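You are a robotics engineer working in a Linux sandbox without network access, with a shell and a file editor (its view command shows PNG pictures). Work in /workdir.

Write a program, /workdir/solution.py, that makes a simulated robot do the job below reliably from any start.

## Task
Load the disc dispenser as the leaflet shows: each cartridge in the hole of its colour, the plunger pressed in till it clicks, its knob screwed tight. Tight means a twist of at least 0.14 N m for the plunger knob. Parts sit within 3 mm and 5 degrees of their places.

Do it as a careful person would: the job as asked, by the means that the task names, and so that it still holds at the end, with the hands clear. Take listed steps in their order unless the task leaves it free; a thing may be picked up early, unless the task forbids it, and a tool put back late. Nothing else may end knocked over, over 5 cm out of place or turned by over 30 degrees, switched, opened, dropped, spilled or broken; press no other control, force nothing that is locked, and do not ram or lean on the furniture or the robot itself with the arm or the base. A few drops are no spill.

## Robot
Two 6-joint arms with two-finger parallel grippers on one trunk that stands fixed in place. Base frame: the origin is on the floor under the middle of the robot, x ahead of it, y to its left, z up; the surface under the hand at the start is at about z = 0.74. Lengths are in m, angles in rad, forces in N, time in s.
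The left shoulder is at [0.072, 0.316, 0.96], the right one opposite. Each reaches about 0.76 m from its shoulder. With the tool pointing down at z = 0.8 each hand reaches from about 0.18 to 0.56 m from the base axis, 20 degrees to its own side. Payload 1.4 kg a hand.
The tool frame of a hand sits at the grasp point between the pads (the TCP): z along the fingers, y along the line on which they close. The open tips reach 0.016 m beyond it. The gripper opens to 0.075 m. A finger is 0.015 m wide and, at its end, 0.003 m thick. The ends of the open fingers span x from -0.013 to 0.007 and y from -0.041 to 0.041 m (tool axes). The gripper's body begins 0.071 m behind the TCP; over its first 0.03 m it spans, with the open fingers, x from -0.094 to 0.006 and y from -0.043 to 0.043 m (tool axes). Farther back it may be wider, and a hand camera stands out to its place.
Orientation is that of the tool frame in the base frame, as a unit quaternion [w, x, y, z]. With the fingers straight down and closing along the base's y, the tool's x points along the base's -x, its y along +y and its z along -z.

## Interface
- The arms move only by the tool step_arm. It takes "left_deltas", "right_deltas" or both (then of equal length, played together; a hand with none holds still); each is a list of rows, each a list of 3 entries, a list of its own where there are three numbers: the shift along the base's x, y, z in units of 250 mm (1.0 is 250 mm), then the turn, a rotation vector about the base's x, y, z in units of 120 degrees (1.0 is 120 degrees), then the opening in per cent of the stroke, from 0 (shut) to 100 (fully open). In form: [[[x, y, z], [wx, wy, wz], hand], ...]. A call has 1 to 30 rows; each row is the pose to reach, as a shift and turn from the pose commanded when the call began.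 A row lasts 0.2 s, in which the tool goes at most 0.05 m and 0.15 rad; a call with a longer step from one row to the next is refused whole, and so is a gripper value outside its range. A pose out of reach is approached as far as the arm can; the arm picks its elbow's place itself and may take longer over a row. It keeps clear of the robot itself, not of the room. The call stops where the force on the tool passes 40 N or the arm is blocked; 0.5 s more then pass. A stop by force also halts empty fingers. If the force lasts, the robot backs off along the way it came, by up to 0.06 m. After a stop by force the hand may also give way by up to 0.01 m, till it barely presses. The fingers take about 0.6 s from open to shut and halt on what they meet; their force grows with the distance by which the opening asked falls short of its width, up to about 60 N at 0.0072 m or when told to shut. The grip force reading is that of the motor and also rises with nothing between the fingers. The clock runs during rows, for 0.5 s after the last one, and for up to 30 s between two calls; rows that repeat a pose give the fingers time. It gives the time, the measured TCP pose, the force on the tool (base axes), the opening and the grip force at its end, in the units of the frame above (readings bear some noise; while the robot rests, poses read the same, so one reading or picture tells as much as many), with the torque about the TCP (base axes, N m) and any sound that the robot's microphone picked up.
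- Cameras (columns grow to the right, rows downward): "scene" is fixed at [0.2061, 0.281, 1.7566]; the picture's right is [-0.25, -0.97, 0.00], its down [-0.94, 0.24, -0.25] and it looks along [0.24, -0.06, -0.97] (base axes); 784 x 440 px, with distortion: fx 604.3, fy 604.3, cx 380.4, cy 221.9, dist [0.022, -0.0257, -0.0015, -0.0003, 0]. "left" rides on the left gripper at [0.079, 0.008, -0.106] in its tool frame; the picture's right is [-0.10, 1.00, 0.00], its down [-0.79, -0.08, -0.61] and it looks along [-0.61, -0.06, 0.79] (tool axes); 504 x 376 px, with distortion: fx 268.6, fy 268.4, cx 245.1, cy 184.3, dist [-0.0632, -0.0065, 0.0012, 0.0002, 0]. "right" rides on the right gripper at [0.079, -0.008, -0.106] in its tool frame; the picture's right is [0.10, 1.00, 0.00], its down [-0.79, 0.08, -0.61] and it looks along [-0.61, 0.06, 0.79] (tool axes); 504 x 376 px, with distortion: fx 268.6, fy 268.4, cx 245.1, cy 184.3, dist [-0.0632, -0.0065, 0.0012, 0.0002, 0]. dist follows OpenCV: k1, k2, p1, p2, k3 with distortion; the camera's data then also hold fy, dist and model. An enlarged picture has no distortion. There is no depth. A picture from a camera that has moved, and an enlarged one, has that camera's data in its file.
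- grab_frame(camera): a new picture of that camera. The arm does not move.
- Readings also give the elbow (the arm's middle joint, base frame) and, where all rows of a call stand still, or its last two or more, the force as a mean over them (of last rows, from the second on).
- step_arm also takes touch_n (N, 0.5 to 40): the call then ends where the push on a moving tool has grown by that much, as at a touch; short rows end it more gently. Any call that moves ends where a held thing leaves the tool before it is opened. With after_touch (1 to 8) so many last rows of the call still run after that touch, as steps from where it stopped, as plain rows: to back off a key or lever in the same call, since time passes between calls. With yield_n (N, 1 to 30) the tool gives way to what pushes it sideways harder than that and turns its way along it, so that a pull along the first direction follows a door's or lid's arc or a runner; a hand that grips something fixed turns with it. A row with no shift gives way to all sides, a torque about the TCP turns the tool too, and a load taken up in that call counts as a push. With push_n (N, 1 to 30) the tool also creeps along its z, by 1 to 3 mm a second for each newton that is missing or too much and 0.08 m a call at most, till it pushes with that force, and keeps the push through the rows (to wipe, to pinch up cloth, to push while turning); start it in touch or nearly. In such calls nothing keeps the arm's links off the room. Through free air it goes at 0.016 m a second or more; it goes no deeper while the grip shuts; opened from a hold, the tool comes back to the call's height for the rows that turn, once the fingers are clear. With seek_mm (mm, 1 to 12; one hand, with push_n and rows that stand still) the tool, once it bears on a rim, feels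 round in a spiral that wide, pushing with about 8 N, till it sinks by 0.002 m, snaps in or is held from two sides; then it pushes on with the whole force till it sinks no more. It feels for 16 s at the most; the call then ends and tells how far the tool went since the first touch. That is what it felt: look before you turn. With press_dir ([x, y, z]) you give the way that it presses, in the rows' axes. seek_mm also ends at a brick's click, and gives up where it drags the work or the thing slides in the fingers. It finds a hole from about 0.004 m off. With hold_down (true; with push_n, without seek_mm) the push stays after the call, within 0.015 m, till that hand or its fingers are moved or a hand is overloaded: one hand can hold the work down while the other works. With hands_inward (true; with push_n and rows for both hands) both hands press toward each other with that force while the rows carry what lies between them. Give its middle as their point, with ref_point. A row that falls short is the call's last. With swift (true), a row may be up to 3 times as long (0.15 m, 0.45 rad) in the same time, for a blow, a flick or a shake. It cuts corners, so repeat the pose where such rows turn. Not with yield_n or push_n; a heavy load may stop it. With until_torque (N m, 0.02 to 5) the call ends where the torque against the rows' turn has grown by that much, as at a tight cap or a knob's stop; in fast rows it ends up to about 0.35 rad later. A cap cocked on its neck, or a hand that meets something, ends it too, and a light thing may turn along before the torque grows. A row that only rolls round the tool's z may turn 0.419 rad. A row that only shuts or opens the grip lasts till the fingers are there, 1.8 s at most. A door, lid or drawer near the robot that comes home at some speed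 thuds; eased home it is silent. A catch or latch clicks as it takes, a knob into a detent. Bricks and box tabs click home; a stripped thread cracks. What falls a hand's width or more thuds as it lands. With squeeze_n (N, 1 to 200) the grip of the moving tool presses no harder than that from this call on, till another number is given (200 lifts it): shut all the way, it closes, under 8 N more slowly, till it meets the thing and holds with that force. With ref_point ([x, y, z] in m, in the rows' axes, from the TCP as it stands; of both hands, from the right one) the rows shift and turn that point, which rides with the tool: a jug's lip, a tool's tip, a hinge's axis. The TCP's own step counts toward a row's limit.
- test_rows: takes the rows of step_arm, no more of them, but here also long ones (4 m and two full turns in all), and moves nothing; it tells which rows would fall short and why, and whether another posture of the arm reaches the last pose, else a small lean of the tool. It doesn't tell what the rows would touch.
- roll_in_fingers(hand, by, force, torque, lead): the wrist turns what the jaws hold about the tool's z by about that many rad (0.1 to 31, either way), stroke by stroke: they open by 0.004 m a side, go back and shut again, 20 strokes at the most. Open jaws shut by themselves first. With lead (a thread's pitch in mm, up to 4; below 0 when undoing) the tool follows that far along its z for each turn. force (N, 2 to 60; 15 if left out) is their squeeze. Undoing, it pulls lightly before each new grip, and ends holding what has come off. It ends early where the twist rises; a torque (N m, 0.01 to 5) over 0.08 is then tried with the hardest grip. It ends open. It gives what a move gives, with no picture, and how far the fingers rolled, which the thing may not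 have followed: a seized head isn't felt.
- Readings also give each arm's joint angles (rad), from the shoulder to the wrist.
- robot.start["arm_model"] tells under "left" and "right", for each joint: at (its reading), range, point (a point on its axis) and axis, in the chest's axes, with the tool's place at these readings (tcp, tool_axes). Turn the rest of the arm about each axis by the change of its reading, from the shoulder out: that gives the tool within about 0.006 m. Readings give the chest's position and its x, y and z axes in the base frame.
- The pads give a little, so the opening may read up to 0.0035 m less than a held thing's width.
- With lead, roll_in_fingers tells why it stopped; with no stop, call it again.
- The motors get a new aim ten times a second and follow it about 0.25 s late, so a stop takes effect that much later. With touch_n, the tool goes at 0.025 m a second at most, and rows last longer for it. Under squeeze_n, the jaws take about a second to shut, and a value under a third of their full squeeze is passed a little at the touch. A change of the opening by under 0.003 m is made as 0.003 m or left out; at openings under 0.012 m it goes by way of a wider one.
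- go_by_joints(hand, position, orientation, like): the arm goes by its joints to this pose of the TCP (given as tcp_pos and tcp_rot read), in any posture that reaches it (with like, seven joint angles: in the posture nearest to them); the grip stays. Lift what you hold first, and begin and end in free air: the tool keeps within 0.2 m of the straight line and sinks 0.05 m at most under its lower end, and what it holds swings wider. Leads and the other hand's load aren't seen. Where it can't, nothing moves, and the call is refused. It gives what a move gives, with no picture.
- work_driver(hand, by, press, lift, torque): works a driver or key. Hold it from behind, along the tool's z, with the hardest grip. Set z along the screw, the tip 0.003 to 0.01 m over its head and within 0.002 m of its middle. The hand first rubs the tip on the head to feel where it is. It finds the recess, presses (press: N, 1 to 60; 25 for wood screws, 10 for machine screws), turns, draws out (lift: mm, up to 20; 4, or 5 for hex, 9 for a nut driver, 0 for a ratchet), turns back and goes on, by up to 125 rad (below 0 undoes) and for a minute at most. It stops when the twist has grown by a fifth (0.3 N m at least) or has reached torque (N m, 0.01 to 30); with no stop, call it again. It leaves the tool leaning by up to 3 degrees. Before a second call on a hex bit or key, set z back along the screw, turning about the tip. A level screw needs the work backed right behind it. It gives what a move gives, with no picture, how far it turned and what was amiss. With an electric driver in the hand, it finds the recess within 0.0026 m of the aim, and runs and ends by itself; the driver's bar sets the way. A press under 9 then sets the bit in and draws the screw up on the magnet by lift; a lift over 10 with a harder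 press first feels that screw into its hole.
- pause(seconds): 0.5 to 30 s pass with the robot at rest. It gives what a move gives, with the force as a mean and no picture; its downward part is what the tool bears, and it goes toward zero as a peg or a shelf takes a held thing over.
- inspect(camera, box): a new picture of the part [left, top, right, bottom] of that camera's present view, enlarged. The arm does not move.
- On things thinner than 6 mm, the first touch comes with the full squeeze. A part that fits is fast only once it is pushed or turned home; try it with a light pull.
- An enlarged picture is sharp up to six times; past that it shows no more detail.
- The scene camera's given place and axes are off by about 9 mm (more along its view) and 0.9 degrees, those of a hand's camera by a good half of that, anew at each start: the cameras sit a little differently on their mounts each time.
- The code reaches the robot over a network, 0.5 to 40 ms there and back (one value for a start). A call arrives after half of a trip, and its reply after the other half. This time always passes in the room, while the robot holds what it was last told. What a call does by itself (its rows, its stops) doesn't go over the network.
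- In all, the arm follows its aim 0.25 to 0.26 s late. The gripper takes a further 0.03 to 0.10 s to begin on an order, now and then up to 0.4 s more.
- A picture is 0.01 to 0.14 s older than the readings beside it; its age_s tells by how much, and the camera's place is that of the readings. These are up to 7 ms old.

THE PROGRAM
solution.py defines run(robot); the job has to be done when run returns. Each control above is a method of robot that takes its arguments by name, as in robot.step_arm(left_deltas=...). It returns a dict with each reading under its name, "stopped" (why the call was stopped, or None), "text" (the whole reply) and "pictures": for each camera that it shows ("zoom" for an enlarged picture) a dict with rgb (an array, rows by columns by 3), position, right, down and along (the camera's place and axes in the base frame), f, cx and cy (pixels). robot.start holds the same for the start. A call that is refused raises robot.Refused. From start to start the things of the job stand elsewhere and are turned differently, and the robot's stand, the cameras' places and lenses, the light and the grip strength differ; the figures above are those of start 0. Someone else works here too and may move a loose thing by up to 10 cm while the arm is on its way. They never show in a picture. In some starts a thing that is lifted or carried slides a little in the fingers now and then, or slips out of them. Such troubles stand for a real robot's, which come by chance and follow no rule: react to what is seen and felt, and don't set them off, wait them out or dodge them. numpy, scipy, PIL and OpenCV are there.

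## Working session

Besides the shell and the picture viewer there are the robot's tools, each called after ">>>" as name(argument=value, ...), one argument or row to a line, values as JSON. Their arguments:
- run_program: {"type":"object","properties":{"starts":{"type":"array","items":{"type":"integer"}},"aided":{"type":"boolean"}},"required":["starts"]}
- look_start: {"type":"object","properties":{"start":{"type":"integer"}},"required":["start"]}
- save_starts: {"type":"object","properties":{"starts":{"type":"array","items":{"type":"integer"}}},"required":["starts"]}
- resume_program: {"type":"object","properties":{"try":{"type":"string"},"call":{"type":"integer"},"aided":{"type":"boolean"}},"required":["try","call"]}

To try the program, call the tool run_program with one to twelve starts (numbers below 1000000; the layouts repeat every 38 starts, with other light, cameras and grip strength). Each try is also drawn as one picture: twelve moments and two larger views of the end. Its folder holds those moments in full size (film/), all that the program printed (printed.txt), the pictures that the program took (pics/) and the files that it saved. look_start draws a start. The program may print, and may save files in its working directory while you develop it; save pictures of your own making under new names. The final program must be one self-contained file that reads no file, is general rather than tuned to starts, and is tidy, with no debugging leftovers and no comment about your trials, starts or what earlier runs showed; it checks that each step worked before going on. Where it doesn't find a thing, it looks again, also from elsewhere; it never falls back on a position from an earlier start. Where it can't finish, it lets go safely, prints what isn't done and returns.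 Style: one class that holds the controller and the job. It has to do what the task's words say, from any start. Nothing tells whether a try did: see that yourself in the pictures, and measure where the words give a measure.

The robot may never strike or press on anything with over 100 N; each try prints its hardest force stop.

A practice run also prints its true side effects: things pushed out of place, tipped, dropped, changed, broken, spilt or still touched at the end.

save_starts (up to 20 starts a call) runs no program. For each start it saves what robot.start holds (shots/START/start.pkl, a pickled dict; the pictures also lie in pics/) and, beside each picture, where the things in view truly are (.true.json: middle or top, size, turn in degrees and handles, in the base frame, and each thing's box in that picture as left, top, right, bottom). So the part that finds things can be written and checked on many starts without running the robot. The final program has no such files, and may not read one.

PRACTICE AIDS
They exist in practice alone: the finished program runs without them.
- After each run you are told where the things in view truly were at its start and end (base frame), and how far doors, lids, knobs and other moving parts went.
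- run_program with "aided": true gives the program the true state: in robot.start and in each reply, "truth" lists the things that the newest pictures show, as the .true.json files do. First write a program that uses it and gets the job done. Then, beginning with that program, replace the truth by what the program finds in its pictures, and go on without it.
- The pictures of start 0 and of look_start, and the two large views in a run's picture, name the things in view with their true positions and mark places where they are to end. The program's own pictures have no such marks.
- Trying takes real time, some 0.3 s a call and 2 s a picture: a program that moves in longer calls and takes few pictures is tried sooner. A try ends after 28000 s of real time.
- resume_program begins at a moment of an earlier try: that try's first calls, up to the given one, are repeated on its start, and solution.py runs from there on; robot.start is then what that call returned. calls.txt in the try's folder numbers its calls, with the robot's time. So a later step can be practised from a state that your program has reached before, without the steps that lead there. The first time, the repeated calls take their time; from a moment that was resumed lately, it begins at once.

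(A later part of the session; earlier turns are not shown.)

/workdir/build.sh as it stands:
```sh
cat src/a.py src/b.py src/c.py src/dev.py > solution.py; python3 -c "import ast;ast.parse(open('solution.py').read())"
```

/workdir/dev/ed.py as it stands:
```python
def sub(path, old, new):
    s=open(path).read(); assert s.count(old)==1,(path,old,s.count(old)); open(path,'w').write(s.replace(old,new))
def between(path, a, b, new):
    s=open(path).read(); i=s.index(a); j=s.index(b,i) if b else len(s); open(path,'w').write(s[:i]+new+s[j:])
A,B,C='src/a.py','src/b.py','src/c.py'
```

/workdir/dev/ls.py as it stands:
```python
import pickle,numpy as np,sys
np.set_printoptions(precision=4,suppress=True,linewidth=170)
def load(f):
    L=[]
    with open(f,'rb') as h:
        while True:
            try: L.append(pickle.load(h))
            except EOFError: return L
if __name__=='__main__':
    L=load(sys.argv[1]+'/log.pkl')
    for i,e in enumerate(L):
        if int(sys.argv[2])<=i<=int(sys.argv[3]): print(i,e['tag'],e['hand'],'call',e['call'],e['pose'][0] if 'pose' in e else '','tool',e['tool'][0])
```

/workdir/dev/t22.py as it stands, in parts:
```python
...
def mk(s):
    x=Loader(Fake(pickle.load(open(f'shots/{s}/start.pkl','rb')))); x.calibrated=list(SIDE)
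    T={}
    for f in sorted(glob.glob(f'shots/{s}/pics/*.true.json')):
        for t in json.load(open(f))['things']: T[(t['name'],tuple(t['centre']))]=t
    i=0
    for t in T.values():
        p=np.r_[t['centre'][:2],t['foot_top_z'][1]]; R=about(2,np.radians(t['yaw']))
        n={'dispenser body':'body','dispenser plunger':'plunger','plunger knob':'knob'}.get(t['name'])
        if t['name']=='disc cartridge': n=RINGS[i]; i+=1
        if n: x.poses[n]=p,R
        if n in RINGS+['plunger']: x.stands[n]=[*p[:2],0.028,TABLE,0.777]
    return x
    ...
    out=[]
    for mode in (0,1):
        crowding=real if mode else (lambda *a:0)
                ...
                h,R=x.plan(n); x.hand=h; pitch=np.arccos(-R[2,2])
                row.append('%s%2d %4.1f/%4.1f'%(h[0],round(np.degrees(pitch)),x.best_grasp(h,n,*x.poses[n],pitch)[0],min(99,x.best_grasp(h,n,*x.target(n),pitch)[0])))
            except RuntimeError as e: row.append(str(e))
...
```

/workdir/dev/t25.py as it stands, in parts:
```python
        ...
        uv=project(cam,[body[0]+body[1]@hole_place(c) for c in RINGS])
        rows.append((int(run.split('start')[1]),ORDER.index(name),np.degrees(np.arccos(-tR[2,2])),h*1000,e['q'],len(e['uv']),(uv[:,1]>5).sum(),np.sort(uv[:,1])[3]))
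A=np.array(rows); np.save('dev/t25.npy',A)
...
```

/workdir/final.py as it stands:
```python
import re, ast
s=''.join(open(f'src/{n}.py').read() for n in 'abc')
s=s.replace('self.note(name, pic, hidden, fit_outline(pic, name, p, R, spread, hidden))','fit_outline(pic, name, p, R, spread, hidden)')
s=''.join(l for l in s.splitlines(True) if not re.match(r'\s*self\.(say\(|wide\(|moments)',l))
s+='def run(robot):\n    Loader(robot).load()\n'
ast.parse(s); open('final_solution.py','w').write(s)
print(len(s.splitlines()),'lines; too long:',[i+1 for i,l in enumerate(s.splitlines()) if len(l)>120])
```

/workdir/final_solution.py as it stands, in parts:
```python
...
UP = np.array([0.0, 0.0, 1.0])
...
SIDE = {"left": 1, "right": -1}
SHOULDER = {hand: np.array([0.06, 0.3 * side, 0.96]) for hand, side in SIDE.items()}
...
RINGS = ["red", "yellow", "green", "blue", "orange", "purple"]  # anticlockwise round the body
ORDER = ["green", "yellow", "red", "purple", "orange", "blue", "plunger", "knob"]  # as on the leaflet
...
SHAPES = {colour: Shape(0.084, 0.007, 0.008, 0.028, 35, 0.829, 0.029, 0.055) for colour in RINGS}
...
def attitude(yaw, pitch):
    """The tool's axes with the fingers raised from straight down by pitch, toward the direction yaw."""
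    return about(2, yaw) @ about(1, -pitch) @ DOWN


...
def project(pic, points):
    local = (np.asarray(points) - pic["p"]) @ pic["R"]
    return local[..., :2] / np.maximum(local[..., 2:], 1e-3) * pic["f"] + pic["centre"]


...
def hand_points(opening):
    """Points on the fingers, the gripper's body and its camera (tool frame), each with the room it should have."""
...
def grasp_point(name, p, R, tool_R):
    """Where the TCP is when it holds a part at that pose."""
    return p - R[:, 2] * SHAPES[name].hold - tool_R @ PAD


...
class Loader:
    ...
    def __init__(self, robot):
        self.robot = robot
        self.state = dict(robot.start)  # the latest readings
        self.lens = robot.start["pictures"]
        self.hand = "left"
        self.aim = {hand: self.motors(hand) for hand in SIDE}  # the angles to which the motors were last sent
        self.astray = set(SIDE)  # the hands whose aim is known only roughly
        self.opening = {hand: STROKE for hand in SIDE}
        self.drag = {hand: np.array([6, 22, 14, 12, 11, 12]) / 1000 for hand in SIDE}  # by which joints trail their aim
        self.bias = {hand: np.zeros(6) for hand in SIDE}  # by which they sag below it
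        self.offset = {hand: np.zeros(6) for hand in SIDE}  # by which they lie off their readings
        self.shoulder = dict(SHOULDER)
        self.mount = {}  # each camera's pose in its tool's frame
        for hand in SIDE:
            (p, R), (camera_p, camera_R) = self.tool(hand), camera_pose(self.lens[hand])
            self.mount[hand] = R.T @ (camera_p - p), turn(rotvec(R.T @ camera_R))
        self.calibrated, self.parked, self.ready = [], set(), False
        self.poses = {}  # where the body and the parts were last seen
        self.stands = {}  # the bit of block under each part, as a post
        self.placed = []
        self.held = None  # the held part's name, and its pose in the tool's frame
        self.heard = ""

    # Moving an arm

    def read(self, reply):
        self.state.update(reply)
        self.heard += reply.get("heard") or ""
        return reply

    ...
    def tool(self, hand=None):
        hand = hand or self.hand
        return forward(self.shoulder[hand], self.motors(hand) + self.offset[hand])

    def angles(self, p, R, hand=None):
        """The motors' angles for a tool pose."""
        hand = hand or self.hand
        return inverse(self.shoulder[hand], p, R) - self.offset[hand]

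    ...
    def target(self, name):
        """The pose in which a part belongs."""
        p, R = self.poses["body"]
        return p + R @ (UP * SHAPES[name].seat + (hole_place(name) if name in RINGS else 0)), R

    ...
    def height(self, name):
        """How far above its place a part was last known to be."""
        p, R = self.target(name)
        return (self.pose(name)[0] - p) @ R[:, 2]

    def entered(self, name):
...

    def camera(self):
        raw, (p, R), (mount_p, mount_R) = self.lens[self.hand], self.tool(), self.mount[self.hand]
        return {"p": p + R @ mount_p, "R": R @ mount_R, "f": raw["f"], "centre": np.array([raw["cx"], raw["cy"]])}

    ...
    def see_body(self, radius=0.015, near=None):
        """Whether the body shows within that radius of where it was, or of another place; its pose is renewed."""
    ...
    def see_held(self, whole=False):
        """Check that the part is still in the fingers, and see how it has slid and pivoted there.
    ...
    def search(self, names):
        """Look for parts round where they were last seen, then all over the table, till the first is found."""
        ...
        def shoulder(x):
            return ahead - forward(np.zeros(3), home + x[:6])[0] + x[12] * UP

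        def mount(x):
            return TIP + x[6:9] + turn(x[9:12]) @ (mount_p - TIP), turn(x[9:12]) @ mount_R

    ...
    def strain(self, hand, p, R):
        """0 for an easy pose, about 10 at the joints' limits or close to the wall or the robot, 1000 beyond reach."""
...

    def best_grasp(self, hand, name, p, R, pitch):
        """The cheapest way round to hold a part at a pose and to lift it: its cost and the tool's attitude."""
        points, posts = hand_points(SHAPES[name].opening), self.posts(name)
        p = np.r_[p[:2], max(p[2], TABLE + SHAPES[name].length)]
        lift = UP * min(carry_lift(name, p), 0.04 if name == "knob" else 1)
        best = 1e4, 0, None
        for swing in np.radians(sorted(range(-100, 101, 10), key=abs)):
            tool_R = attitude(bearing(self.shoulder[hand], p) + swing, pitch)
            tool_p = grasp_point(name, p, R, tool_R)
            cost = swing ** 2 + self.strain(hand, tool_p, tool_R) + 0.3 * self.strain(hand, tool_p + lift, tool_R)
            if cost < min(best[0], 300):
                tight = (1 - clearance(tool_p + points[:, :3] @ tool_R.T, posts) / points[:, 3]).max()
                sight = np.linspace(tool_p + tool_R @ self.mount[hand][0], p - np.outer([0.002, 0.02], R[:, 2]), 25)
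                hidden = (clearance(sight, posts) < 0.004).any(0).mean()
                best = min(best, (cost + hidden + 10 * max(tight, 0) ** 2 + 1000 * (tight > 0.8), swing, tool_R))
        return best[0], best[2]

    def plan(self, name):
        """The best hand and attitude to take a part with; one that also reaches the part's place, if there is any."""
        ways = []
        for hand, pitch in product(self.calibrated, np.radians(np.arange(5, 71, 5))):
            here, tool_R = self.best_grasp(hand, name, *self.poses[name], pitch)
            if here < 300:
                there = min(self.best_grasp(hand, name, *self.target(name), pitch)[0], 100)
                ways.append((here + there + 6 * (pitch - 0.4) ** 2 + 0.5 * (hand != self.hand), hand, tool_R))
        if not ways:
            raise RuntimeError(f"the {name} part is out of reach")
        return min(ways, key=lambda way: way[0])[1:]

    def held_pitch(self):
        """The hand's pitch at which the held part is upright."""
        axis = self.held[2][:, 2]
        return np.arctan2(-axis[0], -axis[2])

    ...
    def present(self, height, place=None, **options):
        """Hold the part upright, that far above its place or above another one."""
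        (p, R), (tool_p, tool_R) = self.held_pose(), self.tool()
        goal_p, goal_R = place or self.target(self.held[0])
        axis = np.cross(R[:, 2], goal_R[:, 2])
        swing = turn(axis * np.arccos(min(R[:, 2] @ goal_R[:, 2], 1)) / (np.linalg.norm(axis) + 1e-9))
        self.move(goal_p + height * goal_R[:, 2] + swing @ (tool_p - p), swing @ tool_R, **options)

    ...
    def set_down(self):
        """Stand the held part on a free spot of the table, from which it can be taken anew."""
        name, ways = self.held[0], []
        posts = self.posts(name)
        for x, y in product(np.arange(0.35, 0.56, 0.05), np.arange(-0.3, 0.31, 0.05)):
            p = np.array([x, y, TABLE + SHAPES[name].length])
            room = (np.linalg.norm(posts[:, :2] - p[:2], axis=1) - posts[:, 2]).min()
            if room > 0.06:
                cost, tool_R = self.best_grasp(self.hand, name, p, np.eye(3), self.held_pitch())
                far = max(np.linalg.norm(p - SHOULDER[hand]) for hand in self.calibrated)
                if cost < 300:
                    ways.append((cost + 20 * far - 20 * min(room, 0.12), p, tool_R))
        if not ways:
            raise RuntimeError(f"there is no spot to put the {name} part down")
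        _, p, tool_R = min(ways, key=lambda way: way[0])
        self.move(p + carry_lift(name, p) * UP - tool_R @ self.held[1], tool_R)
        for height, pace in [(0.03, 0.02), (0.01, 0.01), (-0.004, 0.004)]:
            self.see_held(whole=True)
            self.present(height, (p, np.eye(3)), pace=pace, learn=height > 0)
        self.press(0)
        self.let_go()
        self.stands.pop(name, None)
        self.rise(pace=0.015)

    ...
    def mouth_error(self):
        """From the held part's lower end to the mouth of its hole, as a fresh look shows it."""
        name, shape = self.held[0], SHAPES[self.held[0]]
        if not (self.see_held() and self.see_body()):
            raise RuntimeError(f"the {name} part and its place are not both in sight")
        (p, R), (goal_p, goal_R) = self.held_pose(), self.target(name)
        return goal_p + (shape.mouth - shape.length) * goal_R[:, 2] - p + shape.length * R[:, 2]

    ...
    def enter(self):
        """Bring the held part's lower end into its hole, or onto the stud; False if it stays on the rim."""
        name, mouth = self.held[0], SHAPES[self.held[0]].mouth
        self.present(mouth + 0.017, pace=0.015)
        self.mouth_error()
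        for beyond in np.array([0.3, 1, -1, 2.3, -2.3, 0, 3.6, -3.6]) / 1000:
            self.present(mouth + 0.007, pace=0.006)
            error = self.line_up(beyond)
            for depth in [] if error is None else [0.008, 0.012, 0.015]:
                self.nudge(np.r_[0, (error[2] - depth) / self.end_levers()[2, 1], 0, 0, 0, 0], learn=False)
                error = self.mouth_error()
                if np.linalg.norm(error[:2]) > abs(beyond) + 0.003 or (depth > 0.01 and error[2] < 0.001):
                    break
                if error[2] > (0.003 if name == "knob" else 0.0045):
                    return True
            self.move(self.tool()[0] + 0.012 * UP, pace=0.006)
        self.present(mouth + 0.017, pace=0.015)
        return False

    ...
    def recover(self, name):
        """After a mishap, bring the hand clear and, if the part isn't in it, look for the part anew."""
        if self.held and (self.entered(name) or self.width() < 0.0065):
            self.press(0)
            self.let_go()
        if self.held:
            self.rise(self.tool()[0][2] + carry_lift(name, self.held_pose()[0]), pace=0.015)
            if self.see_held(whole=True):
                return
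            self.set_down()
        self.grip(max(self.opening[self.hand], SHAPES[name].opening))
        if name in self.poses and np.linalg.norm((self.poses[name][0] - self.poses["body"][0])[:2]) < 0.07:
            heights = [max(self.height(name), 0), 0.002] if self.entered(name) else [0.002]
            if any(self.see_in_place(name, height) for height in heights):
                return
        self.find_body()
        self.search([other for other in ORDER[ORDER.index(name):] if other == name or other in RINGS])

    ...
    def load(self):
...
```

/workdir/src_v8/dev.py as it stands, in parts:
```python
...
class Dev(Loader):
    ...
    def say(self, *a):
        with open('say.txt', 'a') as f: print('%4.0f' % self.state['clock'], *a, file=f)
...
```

```bash
cd /workdir && sed -i 's/np.sort(uv\[:,1\])\[3\]/uv[:,1].max()/' dev/t25.py && python3 dev/t25.py >/dev/null && python3 -c "
import numpy as np,sys
np.set_printoptions(threshold=10000,suppress=True,linewidth=150)
A=np.load('dev/t25.npy'); print(A[A[:,6]<=0].round(1))"; grep -n "purple" -A14 runs/028_start105/say.txt | cut -c1-150 | head -24; python3 dev/t22.py 29 26 25 1
```

```text
[[101.    6.   54.9  14.2   1.   44.    0.    2.2]
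 [101.    6.   56.1   9.1   0.9  45.    0.    4.8]
 [101.    6.   56.4  10.    1.   44.    0.    1.4]
 [102.    0.   49.8  15.2   1.  104.    0.   -2.4]
 [102.    0.   51.6  12.2   1.   93.    0.   -7.1]
 [102.    0.   50.9  10.2   1.  107.    0.    1.4]
 [102.    0.   50.9  10.3   1.  106.    0.    0.9]
 [102.    1.   53.7  14.8   1.   84.    0.  -10.6]
 [102.    1.   54.7   7.4   1.   95.    0.    0.9]
 [102.    1.   54.9   8.2   1.   90.    0.   -1.9]
 [105.    3.   60.8  20.5   0.5  55.    0.  -25.9]
 [105.    3.   61.   10.3   0.5  87.    0.   -2.4]
 [105.    3.   60.3  15.6   0.9  67.    0.  -24.7]
 [105.    3.   60.7   7.5   0.9  57.    0.   -5.2]
 [105.    3.   61.8  11.5   0.9  58.    0.  -21.1]
 [105.    4.   50.   20.9   1.   90.    0.    1. ]
 [105.    6.   49.7  15.6   1.   57.    0.    4.3]
 [106.    1.   52.6  14.4   1.   84.    0.   -6.6]
 [106.    1.   53.9   7.5   1.   95.    0.    2. ]
 [115.    4.   64.   13.1   0.9  81.    0.    1. ]
 [115.    4.   65.3  10.8   1.   70.    0.    3. ]
 [137.    4.   46.3  19.9   1.   95.    0.    1.8]
 [143.    3.   65.3  19.9   0.2  82.    0.  -66. ]
 [143.    3.   65.2  17.8   0.2  82.    0.  -57.3]
 [143.    3.   66.2  14.7   0.3  12.    0.  -49.6]
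 [143.    3.   66.6  16.4   0.2  87.    0.  -56.5]
 [143.    3.   66.7  16.7   0.2  87.    0.  -58.4]
 [143.    3.   67.   15.4   0.3  14.    0.  -53.8]
 [143.    3.   66.8  16.8   0.2  83.    0.  -59.4]
 [143.    3.   66.7  15.8   0.2  88.    0.  -55.8]
 [144.    1.   50.7  20.7   1.   64.    0.  -20.7]
 [144.    1.   50.7   8.1   1.   95.    0.    5. ]
 [144.    1.   51.1   9.3   1.   90.    0.   -0.2]]
44: 216 purple plan (4.0, 'left', 60)
45- 233   gripped 1 [-0.2  0.3 -0.3] 0.0129
46- 238   lifted top [-8.6 -0.5  0. ] lean [-0.3 -0.3] #198
47- 245   over top [-8.7 -0.5  0.1] lean [0.1 0.3] #200
48: 249   MISHAP the purple part and its place are not both in sight call 230
49- 258   over top [-8.7 -0.4  0.2] lean [-0.   0.1] #210
50- 262     trim 0 [ 1.1 -1.1 -7.5] [ 3.  -2.2  3.1] top [-8.6 -0.5  0.2] lean [-0.3  0.5] #214
51- 264     trim 1 [ -2.5   1.3 -11.5] [-0.6  0.1 -0.5] top [-8.7 -0.5  0.2] lean [-1.1  0.9] #216
52- 265   dived 0.3 8.0 [ 0.6 -0.5  8.6] top [-8.7 -0.5  0.2] lean [ 0.4 -0.1] #218
53- 268   sunk 26.1 top [-8.7 -0.5  0.2] lean [-0.3  0.3] #220
54- 270   sunk 2.0 top [-8.7 -0.4  0.1] lean [-0.4  0.4] #223
55- 274   placed -0.3
56- 274 orange plan (1.8, 'left', 50)
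57- 290   gripped 1 [0.6 0.6 2.3] 0.0129
58- 295   lifted top [-10.2  -0.6  -2.1] lean [-1. -1.] #232
59- 302   over top [-10.4  -0.5  -1.9] lean [0.  0.1] #234
60- 306     trim 0 [-1.4 -1.5 -6.7] [-0.1 -2.4  0.6] top [-10.3  -0.5  -2. ] lean [-0.5  0.2] #238
61- 308     trim 1 [-0.7  0.9 -7.2] [ 0.6 -0.   0.3] top [-10.4  -0.5  -1.9] lean [-0.2  0.7] #240
62- 309   dived 0.3 8.0 [ 0.5 -0.1 10.2] top [-10.3  -0.5  -2. ] lean [0.6 0. ] #242
29 l40  0.1/ 0.2 | l50  0.0/ 0.6 | l55  0.0/ 1.0 | l55  0.0/ 0.2 | l50  0.0/ 0.1 | l45  0.0/ 0.0 | l50  0.0/ 0.0 | r40  0.0/ 0.7 | r 1.40 45
26 l45  0.0/ 0.1 | r55  0.1/ 0.0 | r55  0.3/ 0.0 | r50  0.0/ 0.0 | l40  0.0/ 0.1 | l40  0.0/ 0.1 | r35  0.0/ 0.0 | r30  0.1/ 0.5 | r 1.90 35
25 l35  0.0/ 0.0 | l35  0.0/ 0.1 | l30  0.0/ 0.1 | l25  0.0/ 0.0 | l25  0.0/ 0.0 | l30  0.0/ 0.0 | r50  0.0/ 0.4 | l30  0.1/ 0.5 | l 2.20 35
 1 l50  0.1/ 0.1 | l45  0.0/ 0.0 | l45  0.0/ 0.1 | l50  0.0/ 1.1 | r60  0.2/ 0.0 | r45  0.1/ 0.1 | r40  0.0/ 0.1 | r35  0.1/ 0.6 | r 1.60 40
```

```bash
cd /workdir && python3 - <<'E'
exec(open('dev/ed.py').read())
sub(C,'''        self.heard = ""

    # Moving an arm''','''        self.setbacks = []  # the hands and pitches with which the present part was held when a step went wrong
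        self.heard = ""

    # Moving an arm''')
sub(C,'''    def camera(self):
        raw, (p, R), (mount_p, mount_R) = self.lens[self.hand], self.tool(), self.mount[self.hand]
''','''    def camera(self, hand=None, pose=None):
        hand = hand or self.hand
        raw, (p, R), (mount_p, mount_R) = self.lens[hand], pose or self.tool(hand), self.mount[hand]
''')
sub(C,'''    def best_grasp(self, hand, name, p, R, pitch):
        """The cheapest way round to hold a part at a pose and to lift it: its cost and the tool's attitude."""
        points, posts = hand_points(SHAPES[name].opening), self.posts(name)
''','''    def blindness(self, hand, p, R):
        """0 if the hand's camera shows a ring of the body from this pose, 100 if all are well out of its picture."""
        rings = [self.target(colour)[0] - SHAPES[colour].seat * UP for colour in RINGS]
        return 100 * max(-project(self.camera(hand, (p, R)), rings)[:, 1].max() / 28, 0) ** 3

    def best_grasp(self, hand, name, pitch, pose=None):
        """The cheapest way round to hold and lift a part at a pose, or to put it in: the cost and the attitude."""
        points, posts, (p, R) = hand_points(SHAPES[name].opening), self.posts(name), pose or self.target(name)
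''')
sub(C,'''            if cost < min(best[0], 300):
''','''            if pose is None and cost < 300:
                cost += self.blindness(hand, tool_p + (SHAPES[name].mouth + 0.01) * UP, tool_R)
            if cost < min(best[0], 300):
''')
sub(C,'''self.best_grasp(hand, name, *self.poses[name], pitch)''','''self.best_grasp(hand, name, pitch, self.poses[name])''')
sub(C,'''                there = min(self.best_grasp(hand, name, *self.target(name), pitch)[0], 100)
                ways.append((here + there + 6 * (pitch - 0.4) ** 2 + 0.5 * (hand != self.hand), hand, tool_R))
''','''                cost = here + min(self.best_grasp(hand, name, pitch)[0], 100) + 6 * (pitch - 0.4) ** 2
                cost += 2 * sum(hand == tried and pitch > steep - 0.07 for tried, steep in self.setbacks)
                ways.append((cost + 0.5 * (hand != self.hand), hand, tool_R))
''')
sub(C,'''            p, R = self.target(name)
            cost, tool_R = self.best_grasp(self.hand, name, p, R, self.held_pitch())
''','''            p = self.target(name)[0]
            cost, tool_R = self.best_grasp(self.hand, name, self.held_pitch())
''')
sub(C,'''self.best_grasp(self.hand, name, p, np.eye(3), self.held_pitch())''','''self.best_grasp(self.hand, name, self.held_pitch(), (p, np.eye(3)))''')
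sub(C,'''        self.present(mouth + 0.017, pace=0.015)
        self.mouth_error()
''','''        self.present(mouth + 0.017, pace=0.015)
        self.see_held()
        self.see_body()
''')
sub(C,'''        """After a mishap, bring the hand clear and, if the part isn't in it, look for the part anew."""''',
'''        """After a mishap, bring the hand clear and look for the part anew; a good hold on it is kept once."""''')
sub(C,'''            if self.see_held(whole=True):
                return
            self.set_down()
''','''            self.setbacks.append((self.hand, self.held_pitch()))
            if self.see_held(whole=True) and len(self.setbacks) % 2:
                return
            self.set_down()
''')
sub(C,'''        self.heard = ""
        for attempt in range(8):''','''        self.heard, self.setbacks = "", []
        for attempt in range(8):''')
E
python3 final.py; sh build.sh
sed -i 's/x.best_grasp(h,n,\*x.poses\[n\],pitch)/x.best_grasp(h,n,pitch,x.poses[n])/; s/x.best_grasp(h,n,\*x.target(n),pitch)/x.best_grasp(h,n,pitch)/; s/for mode in (0,1)/for mode in (1,1)/' dev/t22.py
time python3 dev/t22.py $(seq 0 37)
```

```text
1335 lines; too long: []
 0 l25  0.0/ 0.0 | l25  0.0/ 0.0 | l25  0.0/ 0.0 | l25  0.0/ 0.0 | l25  0.0/ 0.0 | l25  0.0/ 0.0 | l40  0.1/ 0.0 | r35  0.1/ 0.5 | l 2.60 14
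 1 l50  0.1/ 0.1 | l45  0.0/ 0.0 | l45  0.0/ 0.1 | l50  0.0/ 1.1 | r60  0.2/ 0.0 | r45  0.1/ 0.1 | r40  0.0/ 0.1 | r35  0.1/ 0.6 | r 1.60 40
 2 l25  0.0/ 0.0 | l25  0.0/ 0.0 | l25  0.0/ 0.0 | l25  0.0/ 0.0 | l30  0.0/ 0.0 | l30  0.0/ 0.0 | r30  0.0/ 0.0 | r25  0.0/ 0.5 | l 2.50 25
 3 l30  0.0/ 0.0 | l30  0.0/ 0.2 | l30  0.0/ 0.0 | l25  0.0/ 0.0 | l25  0.0/ 0.0 | l20  0.0/ 0.1 | r30  0.0/ 0.0 | r20  0.0/ 0.5 | r 2.50 14
 4 l35  0.0/ 0.0 | l25  0.0/ 0.0 | l30  0.1/ 0.0 | l25  0.0/ 0.0 | l30  0.0/ 0.3 | l35  0.0/ 0.6 | r45  0.0/ 0.0 | r20  0.0/ 0.5 | r 2.60 19
 5 l25  0.0/ 0.0 | l25  0.0/ 0.0 | l25  0.0/ 0.0 | l25  0.0/ 0.0 | l25  0.0/ 0.0 | l25  0.0/ 0.0 | l40  0.0/ 0.0 | r25  0.0/ 0.5 | l 2.60 14
 6 l35  0.0/ 0.1 | l30  0.0/ 0.2 | l25  0.0/ 0.0 | l25  0.0/ 0.0 | l30  0.0/ 0.0 | l35  0.0/ 0.5 | r40  0.1/ 0.0 | r20  0.0/ 0.5 | r 2.60 14
 7 l30  0.0/ 0.1 | l30  0.0/ 0.0 | l25  0.0/ 0.0 | l25  0.0/ 0.0 | l25  0.0/ 0.0 | l30  0.0/ 0.1 | r40  0.0/ 0.0 | r35  0.1/ 0.5 | l 2.30 25
 8 l45  0.1/ 0.0 | l50  0.0/ 0.7 | r55  0.0/ 0.0 | r50  0.6/ 0.0 | l45  0.0/ 0.2 | l40  0.0/ 0.3 | r35  0.0/ 0.0 | r30  0.1/ 0.5 | r 1.90 35
 9 l30  0.0/ 0.0 | l35  0.0/ 0.0 | l35  0.0/ 0.0 | l30  0.0/ 0.0 | l30  0.0/ 0.0 | l25  0.0/ 0.0 | r30  0.1/ 0.0 | l25  0.0/ 0.5 | r 2.60 14
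10 l35  0.2/ 0.0 | l30  0.0/ 0.0 | l35  0.1/ 0.0 | l30  0.0/ 0.0 | l40  0.0/ 0.3 | l30  0.0/ 0.1 | r25  0.1/ 0.0 | r20  0.0/ 0.5 | r 2.60 14
11 l25  0.0/ 0.0 | l25  0.0/ 0.0 | l20  0.0/ 0.0 | l25  0.0/ 0.0 | l25  0.0/ 0.0 | l25  0.0/ 0.1 | l50  0.3/ 0.0 | r30  0.1/ 0.5 | l 2.60 14
12 l40  0.1/ 0.1 | l35  0.0/ 0.0 | l30  0.0/ 0.0 | l30  0.0/ 0.1 | l40  0.0/ 0.1 | r40  0.1/ 0.6 | r35  0.0/ 0.1 | l40  1.7/ 0.5 | l 1.60 35
13 l40  0.0/ 0.1 | l35  0.0/ 0.3 | l30  0.0/ 0.0 | l30  0.0/ 0.0 | l35  0.0/ 0.0 | r30  0.0/ 0.0 | r30  0.1/ 0.0 | r35  0.6/ 0.5 | r 2.60 14
14 r30  0.0/ 0.0 | r35  0.0/ 0.0 | r35  0.0/ 0.0 | r30  0.0/ 0.1 | r40  0.0/ 0.1 | r25  0.0/ 0.1 | r25  0.0/ 0.0 | l45  0.8/ 0.5 | r 2.60 14
15 l30  0.0/ 0.0 | l25  0.0/ 0.0 | l30  0.0/ 0.0 | l35  0.0/ 0.5 | l40  0.0/ 0.0 | l35  0.0/ 0.1 | l35  0.0/ 0.0 | l45  1.2/ 0.5 | l 2.10 35
16 l35  0.0/ 0.0 | l30  0.0/ 0.0 | l25  0.0/ 0.0 | l25  0.0/ 0.0 | l30  0.0/ 0.0 | l35  0.0/ 0.6 | l30  0.0/ 0.1 | l40  0.1/ 0.5 | l 2.20 35
17 l35  0.0/ 0.0 | l40  0.0/ 0.1 | l50  0.0/ 0.3 | l45  0.0/ 0.0 | l35  0.0/ 0.1 | l30  0.0/ 0.2 | r40  0.0/ 0.0 | r25  0.0/ 0.5 | r 2.50 25
18 l25  0.0/ 0.0 | l30  0.0/ 0.1 | l40  0.0/ 0.3 | l40  0.0/ 0.1 | l35  0.0/ 0.1 | l30  0.0/ 0.1 | l50  0.0/ 0.0 | r50  5.1/ 0.7 | l 2.00 35
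19 l30  0.1/ 0.0 | l30  0.0/ 0.0 | l35  0.0/ 0.6 | l40  0.0/ 0.0 | l35  0.0/ 0.0 | l30  0.0/ 0.0 | l35  0.0/ 0.0 | r30  0.1/ 0.5 | r 2.00 35
20 r25  0.0/ 0.0 | r30  0.0/ 0.0 | r30  0.0/ 0.0 | r35  0.0/ 0.4 | r35  0.0/ 0.2 | r30  0.0/ 0.0 | r30  0.0/ 0.0 | r25  0.0/ 0.5 | r 2.20 29
21 l25  0.0/ 0.0 | l25  0.0/ 0.0 | l25  0.0/ 0.0 | l25  0.0/ 0.0 | l25  0.0/ 0.0 | l25  0.0/ 0.0 | r25  0.0/ 0.0 | r20  0.0/ 0.5 | r 2.60 14
22 l35  0.2/ 0.0 | l35  0.0/ 0.2 | l40  0.0/ 0.1 | l35  0.0/ 0.0 | l30  0.0/ 0.0 | l30  0.1/ 0.1 | r30  0.0/ 0.0 | r25  0.1/ 0.5 | r 2.60 14
23 l30  0.0/ 0.1 | l35  0.0/ 0.0 | l40  0.0/ 0.1 | r35  0.1/ 0.0 | l40  0.0/ 0.3 | l35  0.0/ 0.1 | r25  0.0/ 0.0 | r30  1.0/ 0.5 | r 2.60 14
24 l30  0.0/ 0.0 | l25  0.0/ 0.1 | l30  0.0/ 0.1 | l35  0.0/ 0.1 | l40  0.0/ 0.3 | l35  0.0/ 0.5 | r40  0.0/ 0.0 | r35  0.1/ 0.5 | l 2.20 35
25 l35  0.0/ 0.0 | l35  0.0/ 0.1 | l30  0.0/ 0.1 | l25  0.0/ 0.0 | l25  0.0/ 0.0 | l30  0.0/ 0.0 | r50  0.0/ 0.4 | l30  0.1/ 0.5 | l 2.20 35
26 l45  0.0/ 0.1 | r55  0.1/ 0.0 | r55  0.3/ 0.0 | r50  0.0/ 0.0 | l40  0.0/ 0.1 | l40  0.0/ 0.1 | r35  0.0/ 0.0 | r30  0.1/ 0.5 | r 1.90 35
27 r35  0.0/ 0.1 | r35  0.2/ 0.0 | r35  0.3/ 0.0 | r35  0.0/ 0.0 | l40  0.0/ 0.1 | l45  0.0/ 1.0 | r35  0.0/ 0.2 | r30  0.1/ 0.7 | r 1.70 35
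28 l40  0.2/ 0.0 | l35  0.0/ 0.0 | l40  0.0/ 0.0 | l50  0.0/ 0.4 | l40  0.0/ 0.3 | l35  0.0/ 0.1 | r30  0.0/ 0.0 | r30  0.1/ 0.5 | r 2.60 14
29 l40  0.1/ 0.2 | l50  0.0/ 0.6 | l55  0.0/ 1.0 | l55  0.0/ 0.2 | l50  0.0/ 0.1 | l45  0.0/ 0.0 | l50  0.0/ 0.0 | r40  0.0/ 0.7 | r 1.40 45
30 l40  0.0/ 0.3 | l45  0.0/ 0.0 | l40  0.0/ 0.0 | l35  0.0/ 0.0 | l30  0.0/ 0.1 | l35  0.0/ 0.1 | l40  0.0/ 0.0 | r50  4.8/ 3.7 | l 1.70 40
31 l25  0.0/ 0.0 | l30  0.0/ 0.0 | l30  0.0/ 0.0 | l25  0.0/ 0.0 | l35  0.0/ 0.0 | l25  0.0/ 0.0 | r50  0.0/ 0.0 | l40  0.1/ 0.5 | l 2.60 25
32 l40  0.0/ 0.0 | l30  0.0/ 0.1 | l40  0.0/ 0.0 | l30  0.0/ 0.0 | l35  0.1/ 0.1 | l30  0.1/ 0.1 | r25  0.0/ 0.0 | r20  0.0/ 0.5 | r 2.50 14
33 l30  0.0/ 0.0 | l25  0.0/ 0.0 | l25  0.0/ 0.0 | l25  0.0/ 0.0 | l25  0.0/ 0.0 | l25  0.0/ 0.2 | r25  0.0/ 0.0 | r30  0.1/ 0.5 | r 2.60 19
34 l25  0.0/ 0.0 | l25  0.0/ 0.0 | l25  0.0/ 0.0 | l25  0.0/ 0.0 | l25  0.0/ 0.0 | l25  0.0/ 0.0 | r25  0.0/ 0.0 | r20  0.0/ 0.5 | r 2.60 14
35 l30  0.0/ 0.0 | l25  0.0/ 0.0 | l30  0.0/ 0.1 | l35  0.0/ 0.5 | l35  0.0/ 0.7 | l35  0.0/ 0.4 | r35  0.0/ 0.0 | r20  0.0/ 0.5 | r 2.60 14
36 l30  0.0/ 0.0 | l30  0.0/ 0.2 | l40  0.0/ 0.5 | l40  0.0/ 0.0 | l35  0.0/ 0.1 | l30  0.0/ 0.0 | r30  0.0/ 0.0 | r25  0.0/ 0.5 | r 2.40 35
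37 l30  0.0/ 0.0 | l25  0.0/ 0.2 | l30  0.0/ 0.1 | l35  0.0/ 0.2 | l40  0.0/ 0.3 | l35  0.0/ 0.5 | r40  0.0/ 0.0 | r25  0.0/ 0.5 | r 2.30 29
real	2m1.116s
user	2m1.062s
sys	0m0.108s
```

```bash
cd /workdir && grep -h "cal " runs/032_start143/say.txt runs/028_start105/say.txt; grep -h "plan" runs/032_start143/say.txt; cat > dev/t26.py <<'E'
import sys; sys.path.insert(0,'dev')
src=open('dev/t22.py').read().split("if __name__")[0]; exec(src)
from ls import load
import re
run=sys.argv[1]; name=sys.argv[2]
x=mk(int(run.split('start')[1])%38); L=load(run+'/log.pkl')
for l in open(run+'/say.txt'):
    m=re.search(r'cal (\w+) \d+ \[(.*?)\] \[(.*?)\]',l)
    if m:
        h=m[1]; x.offset[h]=np.radians(np.array(m[2].split(),float)); x.shoulder[h]=SHOULDER[h]+np.array(m[3].split(),float)/1000
        es=[e for e in L if e['hand']==h]; e=es[-1]; tp,tR=e['tool']; x.mount[h]=tR.T@(e['p']-tp),tR.T@e['R']
x.placed=ORDER[:ORDER.index(name)]
for h in SIDE:
  for pitch in range(35,71,5):
    c,R=x.best_grasp(h,name,np.radians(pitch))
    if R is None: print(h,pitch,'-'); continue
    p=grasp_point(name,*x.target(name),R)
    print(h,pitch,'here %.1f there %.1f strain %.1f blind %.1f'%(x.best_grasp(h,name,np.radians(pitch),x.poses[name])[0],c,x.strain(h,p,R),x.blindness(h,p+UP*(SHAPES[name].mouth+.01),R)),x.angles(p,R,h).round(2))
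E
python3 dev/t26.py runs/032_start143 purple;python3 dev/t26.py runs/028_start105 purple
```

```text
  38 cal right 5 [ 0.  -0.   0.3  0.8  0.1 -0.2] [ 4.4 -0.5 -0.7] res 1.0 0.46 body [ 0.5798 -0.0172  0.826 ]
  62 cal left 5 [-0.   0.1  0.2  3.3  0.5 -0.8] [14.5 -2.  -1.1] res 0.8 0.38 body [ 0.5797 -0.0208  0.8242]
  39 cal right 5 [-0.  -0.   0.3  0.8  0.1  0.3] [ 4.6 -0.1 -0.7] res 1.3 0.58 body [ 0.5805 -0.0182  0.8258]
  60 cal left 5 [-0.   0.2  0.2  3.3  0.5 -1.2] [14.4 -2.3 -0.9] res 1.4 0.42 body [ 0.581  -0.0203  0.8245]
 111 green plan (0.6, 'left', 40)
 150 yellow plan (0.7, 'left', 40)
 192 red plan (2.1, 'left', 45)
 241 purple plan (4.3, 'left', 65)
left 35 -
left 40 -
left 45 -
left 50 here 0.0 there 0.7 strain 0.0 blind 0.0 [-0.61  0.92  1.22  0.08  0.15  0.15]
left 55 here 0.0 there 8.5 strain 0.0 blind 7.4 [-0.68  0.95  1.19  0.08  0.5   0.41]
left 60 here 0.0 there 19.2 strain 0.0 blind 17.6 [-0.72  1.    1.15  0.08  0.7   0.53]
left 65 here 0.0 there 93.8 strain 0.0 blind 92.7 [-0.74  0.98  1.26 -0.11  0.75  0.47]
left 70 here 0.3 there 162.4 strain 0.0 blind 156.6 [-0.78  1.07  1.12 -0.03  0.97  0.58]
right 35 -
right 40 -
right 45 here 10000.0 there 0.8 strain 0.0 blind 0.0 [ 0.51  0.87  1.25  0.26 -0.29 -0.29]
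right 50 here 10000.0 there 0.1 strain 0.0 blind 0.0 [ 0.52  0.83  1.39  0.08 -0.32 -0.28]
right 55 here 10000.0 there 0.1 strain 0.0 blind 0.0 [ 0.53  0.8   1.51 -0.1  -0.35 -0.25]
right 60 here 10000.0 there 0.1 strain 0.0 blind 0.0 [ 0.54  0.78  1.61 -0.27 -0.38 -0.23]
right 65 here 10000.0 there 0.3 strain 0.0 blind 0.0 [ 0.31  0.82  1.6  -0.34  0.59  0.32]
right 70 here 10000.0 there 0.8 strain 0.0 blind 0.0 [ 0.3   0.83  1.67 -0.52  0.63  0.27]
left 35 -
left 40 -
left 45 -
left 50 here 0.0 there 0.7 strain 0.0 blind 0.0 [-0.61  0.92  1.22  0.07  0.15  0.16]
left 55 here 0.0 there 0.1 strain 0.0 blind 0.0 [-0.61  0.88  1.36 -0.11  0.17  0.14]
left 60 here 0.0 there 2.2 strain 0.0 blind 0.6 [-0.72  1.    1.15  0.08  0.7   0.54]
left 65 here 0.0 there 18.7 strain 0.0 blind 17.7 [-0.74  0.98  1.26 -0.11  0.75  0.48]
left 70 here 0.3 there 45.7 strain 0.0 blind 39.9 [-0.78  1.07  1.13 -0.03  0.97  0.59]
right 35 -
right 40 -
right 45 here 10000.0 there 0.7 strain 0.0 blind 0.0 [ 0.51  0.87  1.26  0.26 -0.29 -0.3 ]
right 50 here 10000.0 there 0.1 strain 0.0 blind 0.0 [ 0.52  0.82  1.39  0.08 -0.32 -0.28]
right 55 here 10000.0 there 0.1 strain 0.0 blind 0.0 [ 0.53  0.8   1.51 -0.1  -0.35 -0.26]
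right 60 here 10000.0 there 0.1 strain 0.0 blind 0.0 [ 0.54  0.78  1.61 -0.27 -0.38 -0.24]
right 65 here 10000.0 there 0.3 strain 0.0 blind 0.0 [ 0.31  0.82  1.6  -0.34  0.59  0.32]
right 70 here 10000.0 there 0.8 strain 0.0 blind 0.0 [ 0.3   0.83  1.67 -0.52  0.63  0.26]
```

```bash
cd /workdir && sed -i "s/R=about(2,np.radians(t\['yaw'\]))/R=about(2,np.radians(t['yaw']+30))/" dev/t22.py && sed -i 's/for mode in (1,1)/for mode in (1,)/; s/if out\[1\]!=out\[0\].*//' dev/t22.py && python3 dev/t26.py runs/032_start143 purple;python3 dev/t26.py runs/028_start105 purple;  python3 dev/t22.py $(seq 0 37) | grep -E "[lr](5|6|7)[05] |/ *[2-9]\.|/[0-9][0-9]"
```

```text
left 35 -
left 40 -
left 45 -
left 50 here 0.0 there 4.4 strain 0.0 blind 0.0 [-0.48  0.94  1.17  0.14 -0.32 -0.26]
left 55 here 0.0 there 5.8 strain 0.0 blind 0.0 [-0.44  0.95  1.2   0.07 -0.51 -0.38]
left 60 here 0.0 there 2.5 strain 0.0 blind 0.0 [-0.39  0.99  1.16  0.07 -0.72 -0.5 ]
left 65 here 0.0 there 4.8 strain 0.0 blind 2.3 [-0.38  0.98  1.27 -0.11 -0.77 -0.45]
left 70 here 0.3 there 1029.4 strain 0.0 blind 15.1 [-0.34  1.07  1.13 -0.03 -0.99 -0.55]
right 35 -
right 40 -
right 45 here 10000.0 there 1.6 strain 0.0 blind 0.0 [ 0.5   0.91  1.2   0.25 -0.15 -0.14]
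right 50 here 10000.0 there 0.1 strain 0.0 blind 0.0 [ 0.5   0.85  1.34  0.06 -0.16 -0.13]
right 55 here 10000.0 there 0.1 strain 0.0 blind 0.0 [ 0.51  0.82  1.47 -0.12 -0.18 -0.12]
right 60 here 10000.0 there 0.1 strain 0.0 blind 0.0 [ 0.51  0.81  1.57 -0.29 -0.19 -0.11]
right 65 here 10000.0 there 0.6 strain 0.0 blind 0.0 [ 0.52  0.8   1.66 -0.47 -0.2  -0.09]
right 70 here 10000.0 there 0.8 strain 0.0 blind 0.0 [ 0.32  0.87  1.59 -0.48  0.62  0.27]
left 35 -
left 40 -
left 45 -
left 50 here 0.0 there 4.3 strain 0.0 blind 0.0 [-0.48  0.94  1.17  0.14 -0.32 -0.26]
left 55 here 0.0 there 1.6 strain 0.0 blind 0.0 [-0.65  0.95  1.2   0.07  0.5   0.42]
left 60 here 0.0 there 2.5 strain 0.0 blind 0.0 [-0.39  0.99  1.16  0.07 -0.72 -0.5 ]
left 65 here 0.0 there 2.5 strain 0.0 blind 0.0 [-0.38  0.98  1.27 -0.11 -0.77 -0.44]
left 70 here 0.3 there 121.0 strain 0.0 blind 119.0 [-0.72  0.98  1.35 -0.3   0.8   0.41]
right 35 -
right 40 -
right 45 here 10000.0 there 1.5 strain 0.0 blind 0.0 [ 0.5   0.9   1.2   0.25 -0.15 -0.15]
right 50 here 10000.0 there 0.1 strain 0.0 blind 0.0 [ 0.5   0.85  1.35  0.06 -0.16 -0.14]
right 55 here 10000.0 there 0.1 strain 0.0 blind 0.0 [ 0.51  0.82  1.47 -0.12 -0.18 -0.13]
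right 60 here 10000.0 there 0.1 strain 0.0 blind 0.0 [ 0.51  0.8   1.58 -0.3  -0.19 -0.12]
right 65 here 10000.0 there 0.5 strain 0.0 blind 0.0 [ 0.52  0.8   1.66 -0.47 -0.2  -0.1 ]
right 70 here 10000.0 there 0.8 strain 0.0 blind 0.0 [ 0.32  0.87  1.59 -0.48  0.62  0.26]
 1 l55  0.1/ 0.0 | l45  0.0/ 0.3 | l45  0.0/ 0.0 | r50  0.0/ 1.0 | r60  0.2/ 0.3 | r45  0.1/ 0.0 | r40  0.0/ 0.1 | r35  0.1/ 0.6 | r 1.60 40
 8 l40  0.1/ 0.2 | l50  0.0/ 0.6 | r55  0.0/ 0.0 | r50  0.6/ 0.0 | l50  0.0/ 0.0 | l45  0.0/ 0.0 | r35  0.0/ 0.0 | r30  0.1/ 0.5 | r 1.90 35
11 l25  0.0/ 0.0 | l25  0.0/ 0.0 | l25  0.0/ 0.0 | l25  0.0/ 0.0 | l25  0.0/ 0.0 | l25  0.0/ 0.0 | l50  0.3/ 0.0 | r30  0.1/ 0.5 | l 2.60 14
18 l25  0.0/ 0.0 | l30  0.0/ 0.0 | l35  0.0/ 0.0 | l40  0.0/ 0.8 | l40  0.0/ 0.1 | l30  0.0/ 0.1 | l50  0.0/ 0.0 | r50  5.1/ 0.7 | l 2.00 35
25 l30  0.0/ 0.1 | l35  0.0/ 0.4 | l35  0.0/ 0.0 | l30  0.0/ 0.0 | l25  0.0/ 0.0 | l25  0.0/ 0.0 | r50  0.0/ 0.4 | l30  0.1/ 0.5 | l 2.20 35
26 l45  0.0/ 0.0 | l50  0.0/ 1.0 | r55  0.3/ 0.0 | r50  0.0/ 0.0 | l45  0.0/ 0.0 | l40  0.0/ 0.1 | r35  0.0/ 0.0 | r30  0.1/ 0.5 | r 1.90 35
29 l40  0.1/ 0.2 | l45  0.0/ 0.0 | l50  0.0/ 1.1 | l60  0.0/ 1.6 | l55  0.0/ 0.0 | l55  0.0/ 1.0 | l50  0.0/ 0.0 | r40  0.0/ 0.7 | r 1.40 45
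30 l40  0.0/ 0.0 | l45  0.0/ 1.2 | l40  0.0/ 0.3 | l35  0.0/ 0.1 | l30  0.0/ 0.1 | l35  0.0/ 0.0 | l40  0.0/ 0.0 | r50  4.8/ 3.7 | l 1.70 40
31 l25  0.0/ 0.0 | l30  0.0/ 0.1 | l30  0.0/ 0.2 | l30  0.0/ 0.0 | l35  0.0/ 0.0 | l25  0.0/ 0.1 | r50  0.0/ 0.0 | l40  0.1/ 0.5 | l 2.60 25
```

>>> run_program(
  starts=[143,181,219,67],
)

```text
start 143: the program ran to its end; ended at 1077 s after 904 calls; force stops 0; side effects: none; picture: runs/033_start143/film.png
truly, at the start (base frame, m): dispenser body middle [0.577, -0.018, 0.782], turned 16.0 degrees; disc cartridge middle [0.586, 0.24, 0.787], turned -105.0 degrees; disc cartridge middle [0.554, 0.295, 0.787], turned -105.0 degrees; disc cartridge middle [0.574, 0.197, 0.787], turned -105.0 degrees; disc cartridge middle [0.53, 0.208, 0.787], turned -105.0 degrees; disc cartridge middle [0.597, 0.284, 0.787], turned -105.0 degrees; disc cartridge middle [0.542, 0.252, 0.787], turned -105.0 degrees; dispenser plunger middle [0.456, -0.128, 0.803], turned -86.0 degrees; plunger knob middle [0.45, -0.281, 0.755], turned -56.0 degrees; plunger block middle [0.456, -0.128, 0.76], turned -86.0 degrees; cartridge block middle [0.564, 0.246, 0.757], turned -105.0 degrees
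truly, at the end (base frame, m): dispenser body middle [0.576, -0.02, 0.782], turned 14.0 degrees; disc cartridge middle [0.6, 0.003, 0.812], turned -140.0 degrees; disc cartridge middle [0.569, 0.012, 0.812], turned -138.0 degrees; disc cartridge middle [0.545, -0.01, 0.812], turned -139.0 degrees; disc cartridge middle [0.552, -0.042, 0.812], turned -152.0 degrees; disc cartridge middle [0.584, -0.052, 0.812], turned -131.0 degrees; disc cartridge middle [0.608, -0.029, 0.812], turned -173.0 degrees; dispenser plunger middle [0.576, -0.02, 0.833], turned -72.0 degrees; plunger knob middle [0.576, -0.02, 0.895], turned -32.0 degrees; cartridge block middle [0.564, 0.246, 0.757], turned -105.0 degrees

start 181: the program ran to its end; ended at 1081 s after 924 calls; force stops 0; side effects: none; picture: runs/033_start181/film.png
truly, at the start (base frame, m): dispenser body middle [0.577, -0.018, 0.782], turned 16.0 degrees; disc cartridge middle [0.585, 0.241, 0.787], turned -105.0 degrees; disc cartridge middle [0.553, 0.296, 0.787], turned -105.0 degrees; disc cartridge middle [0.574, 0.197, 0.787], turned -105.0 degrees; disc cartridge middle [0.53, 0.209, 0.787], turned -105.0 degrees; disc cartridge middle [0.597, 0.284, 0.787], turned -105.0 degrees; disc cartridge middle [0.542, 0.252, 0.787], turned -105.0 degrees; dispenser plunger middle [0.456, -0.128, 0.803], turned -86.0 degrees; plunger knob middle [0.451, -0.281, 0.755], turned -56.0 degrees; plunger block middle [0.456, -0.128, 0.76], turned -86.0 degrees
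truly, at the end (base frame, m): dispenser body middle [0.575, -0.021, 0.782], turned 9.0 degrees; disc cartridge middle [0.601, -0.001, 0.812], turned -136.0 degrees; disc cartridge middle [0.57, 0.012, 0.812], turned -142.0 degrees; disc cartridge middle [0.544, -0.009, 0.812], turned -144.0 degrees; disc cartridge middle [0.549, -0.042, 0.812], turned -156.0 degrees; disc cartridge middle [0.58, -0.054, 0.812], turned -136.0 degrees; disc cartridge middle [0.606, -0.033, 0.812], turned -109.0 degrees; dispenser plunger middle [0.575, -0.021, 0.833], turned -78.0 degrees; plunger knob middle [0.575, -0.021, 0.895], turned -38.0 degrees; cartridge block middle [0.564, 0.246, 0.757], turned -105.0 degrees

start 219: the program ran to its end; ended at 1081 s after 919 calls; force stops 0; side effects: none; picture: runs/033_start219/film.png
truly, at the start (base frame, m): dispenser body middle [0.577, -0.018, 0.782], turned 16.0 degrees; disc cartridge middle [0.586, 0.24, 0.787], turned -105.0 degrees; disc cartridge middle [0.554, 0.295, 0.787], turned -105.0 degrees; disc cartridge middle [0.574, 0.197, 0.787], turned -105.0 degrees; disc cartridge middle [0.53, 0.208, 0.787], turned -105.0 degrees; disc cartridge middle [0.597, 0.284, 0.787], turned -105.0 degrees; disc cartridge middle [0.542, 0.252, 0.787], turned -105.0 degrees; dispenser plunger middle [0.456, -0.128, 0.803], turned -86.0 degrees; plunger knob middle [0.45, -0.281, 0.755], turned -56.0 degrees; plunger block middle [0.456, -0.128, 0.76], turned -86.0 degrees
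truly, at the end (base frame, m): dispenser body middle [0.575, -0.018, 0.782], turned 13.0 degrees; disc cartridge middle [0.6, 0.004, 0.812], turned -141.0 degrees; disc cartridge middle [0.568, 0.014, 0.812], turned -139.0 degrees; disc cartridge middle [0.544, -0.008, 0.812], turned -141.0 degrees; disc cartridge middle [0.551, -0.041, 0.812], turned -153.0 degrees; disc cartridge middle [0.583, -0.05, 0.812], turned -132.0 degrees; disc cartridge middle [0.607, -0.028, 0.812], turned -103.0 degrees; dispenser plunger middle [0.575, -0.018, 0.833], turned -74.0 degrees; plunger knob middle [0.575, -0.018, 0.895], turned -33.0 degrees; cartridge block middle [0.564, 0.246, 0.757], turned -105.0 degrees

start 67: the program ran to its end; ended at 1043 s after 903 calls; force stops 0; side effects: none; picture: runs/033_start67/film.png
truly, at the start (base frame, m): dispenser body middle [0.577, -0.018, 0.782], turned 16.0 degrees; disc cartridge middle [0.585, 0.241, 0.787], turned -105.0 degrees; disc cartridge middle [0.553, 0.296, 0.787], turned -105.0 degrees; disc cartridge middle [0.574, 0.197, 0.787], turned -105.0 degrees; disc cartridge middle [0.53, 0.209, 0.787], turned -105.0 degrees; disc cartridge middle [0.597, 0.284, 0.787], turned -105.0 degrees; disc cartridge middle [0.542, 0.252, 0.787], turned -105.0 degrees; dispenser plunger middle [0.456, -0.128, 0.803], turned -86.0 degrees; plunger knob middle [0.451, -0.281, 0.755], turned -56.0 degrees; plunger block middle [0.456, -0.128, 0.76], turned -86.0 degrees
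truly, at the end (base frame, m): dispenser body middle [0.577, -0.018, 0.782], turned 16.0 degrees; disc cartridge middle [0.568, 0.014, 0.812], turned -135.0 degrees; disc cartridge middle [0.545, -0.01, 0.812], turned -109.0 degrees; disc cartridge middle [0.554, -0.042, 0.812], turned -151.0 degrees; disc cartridge middle [0.586, -0.05, 0.812], turned -128.0 degrees; disc cartridge middle [0.609, -0.026, 0.812], turned -93.0 degrees; dispenser plunger middle [0.577, -0.018, 0.833], turned -67.0 degrees; plunger knob middle [0.577, -0.018, 0.895], turned -29.0 degrees; cartridge block middle [0.564, 0.246, 0.757], turned -105.0 degrees
```

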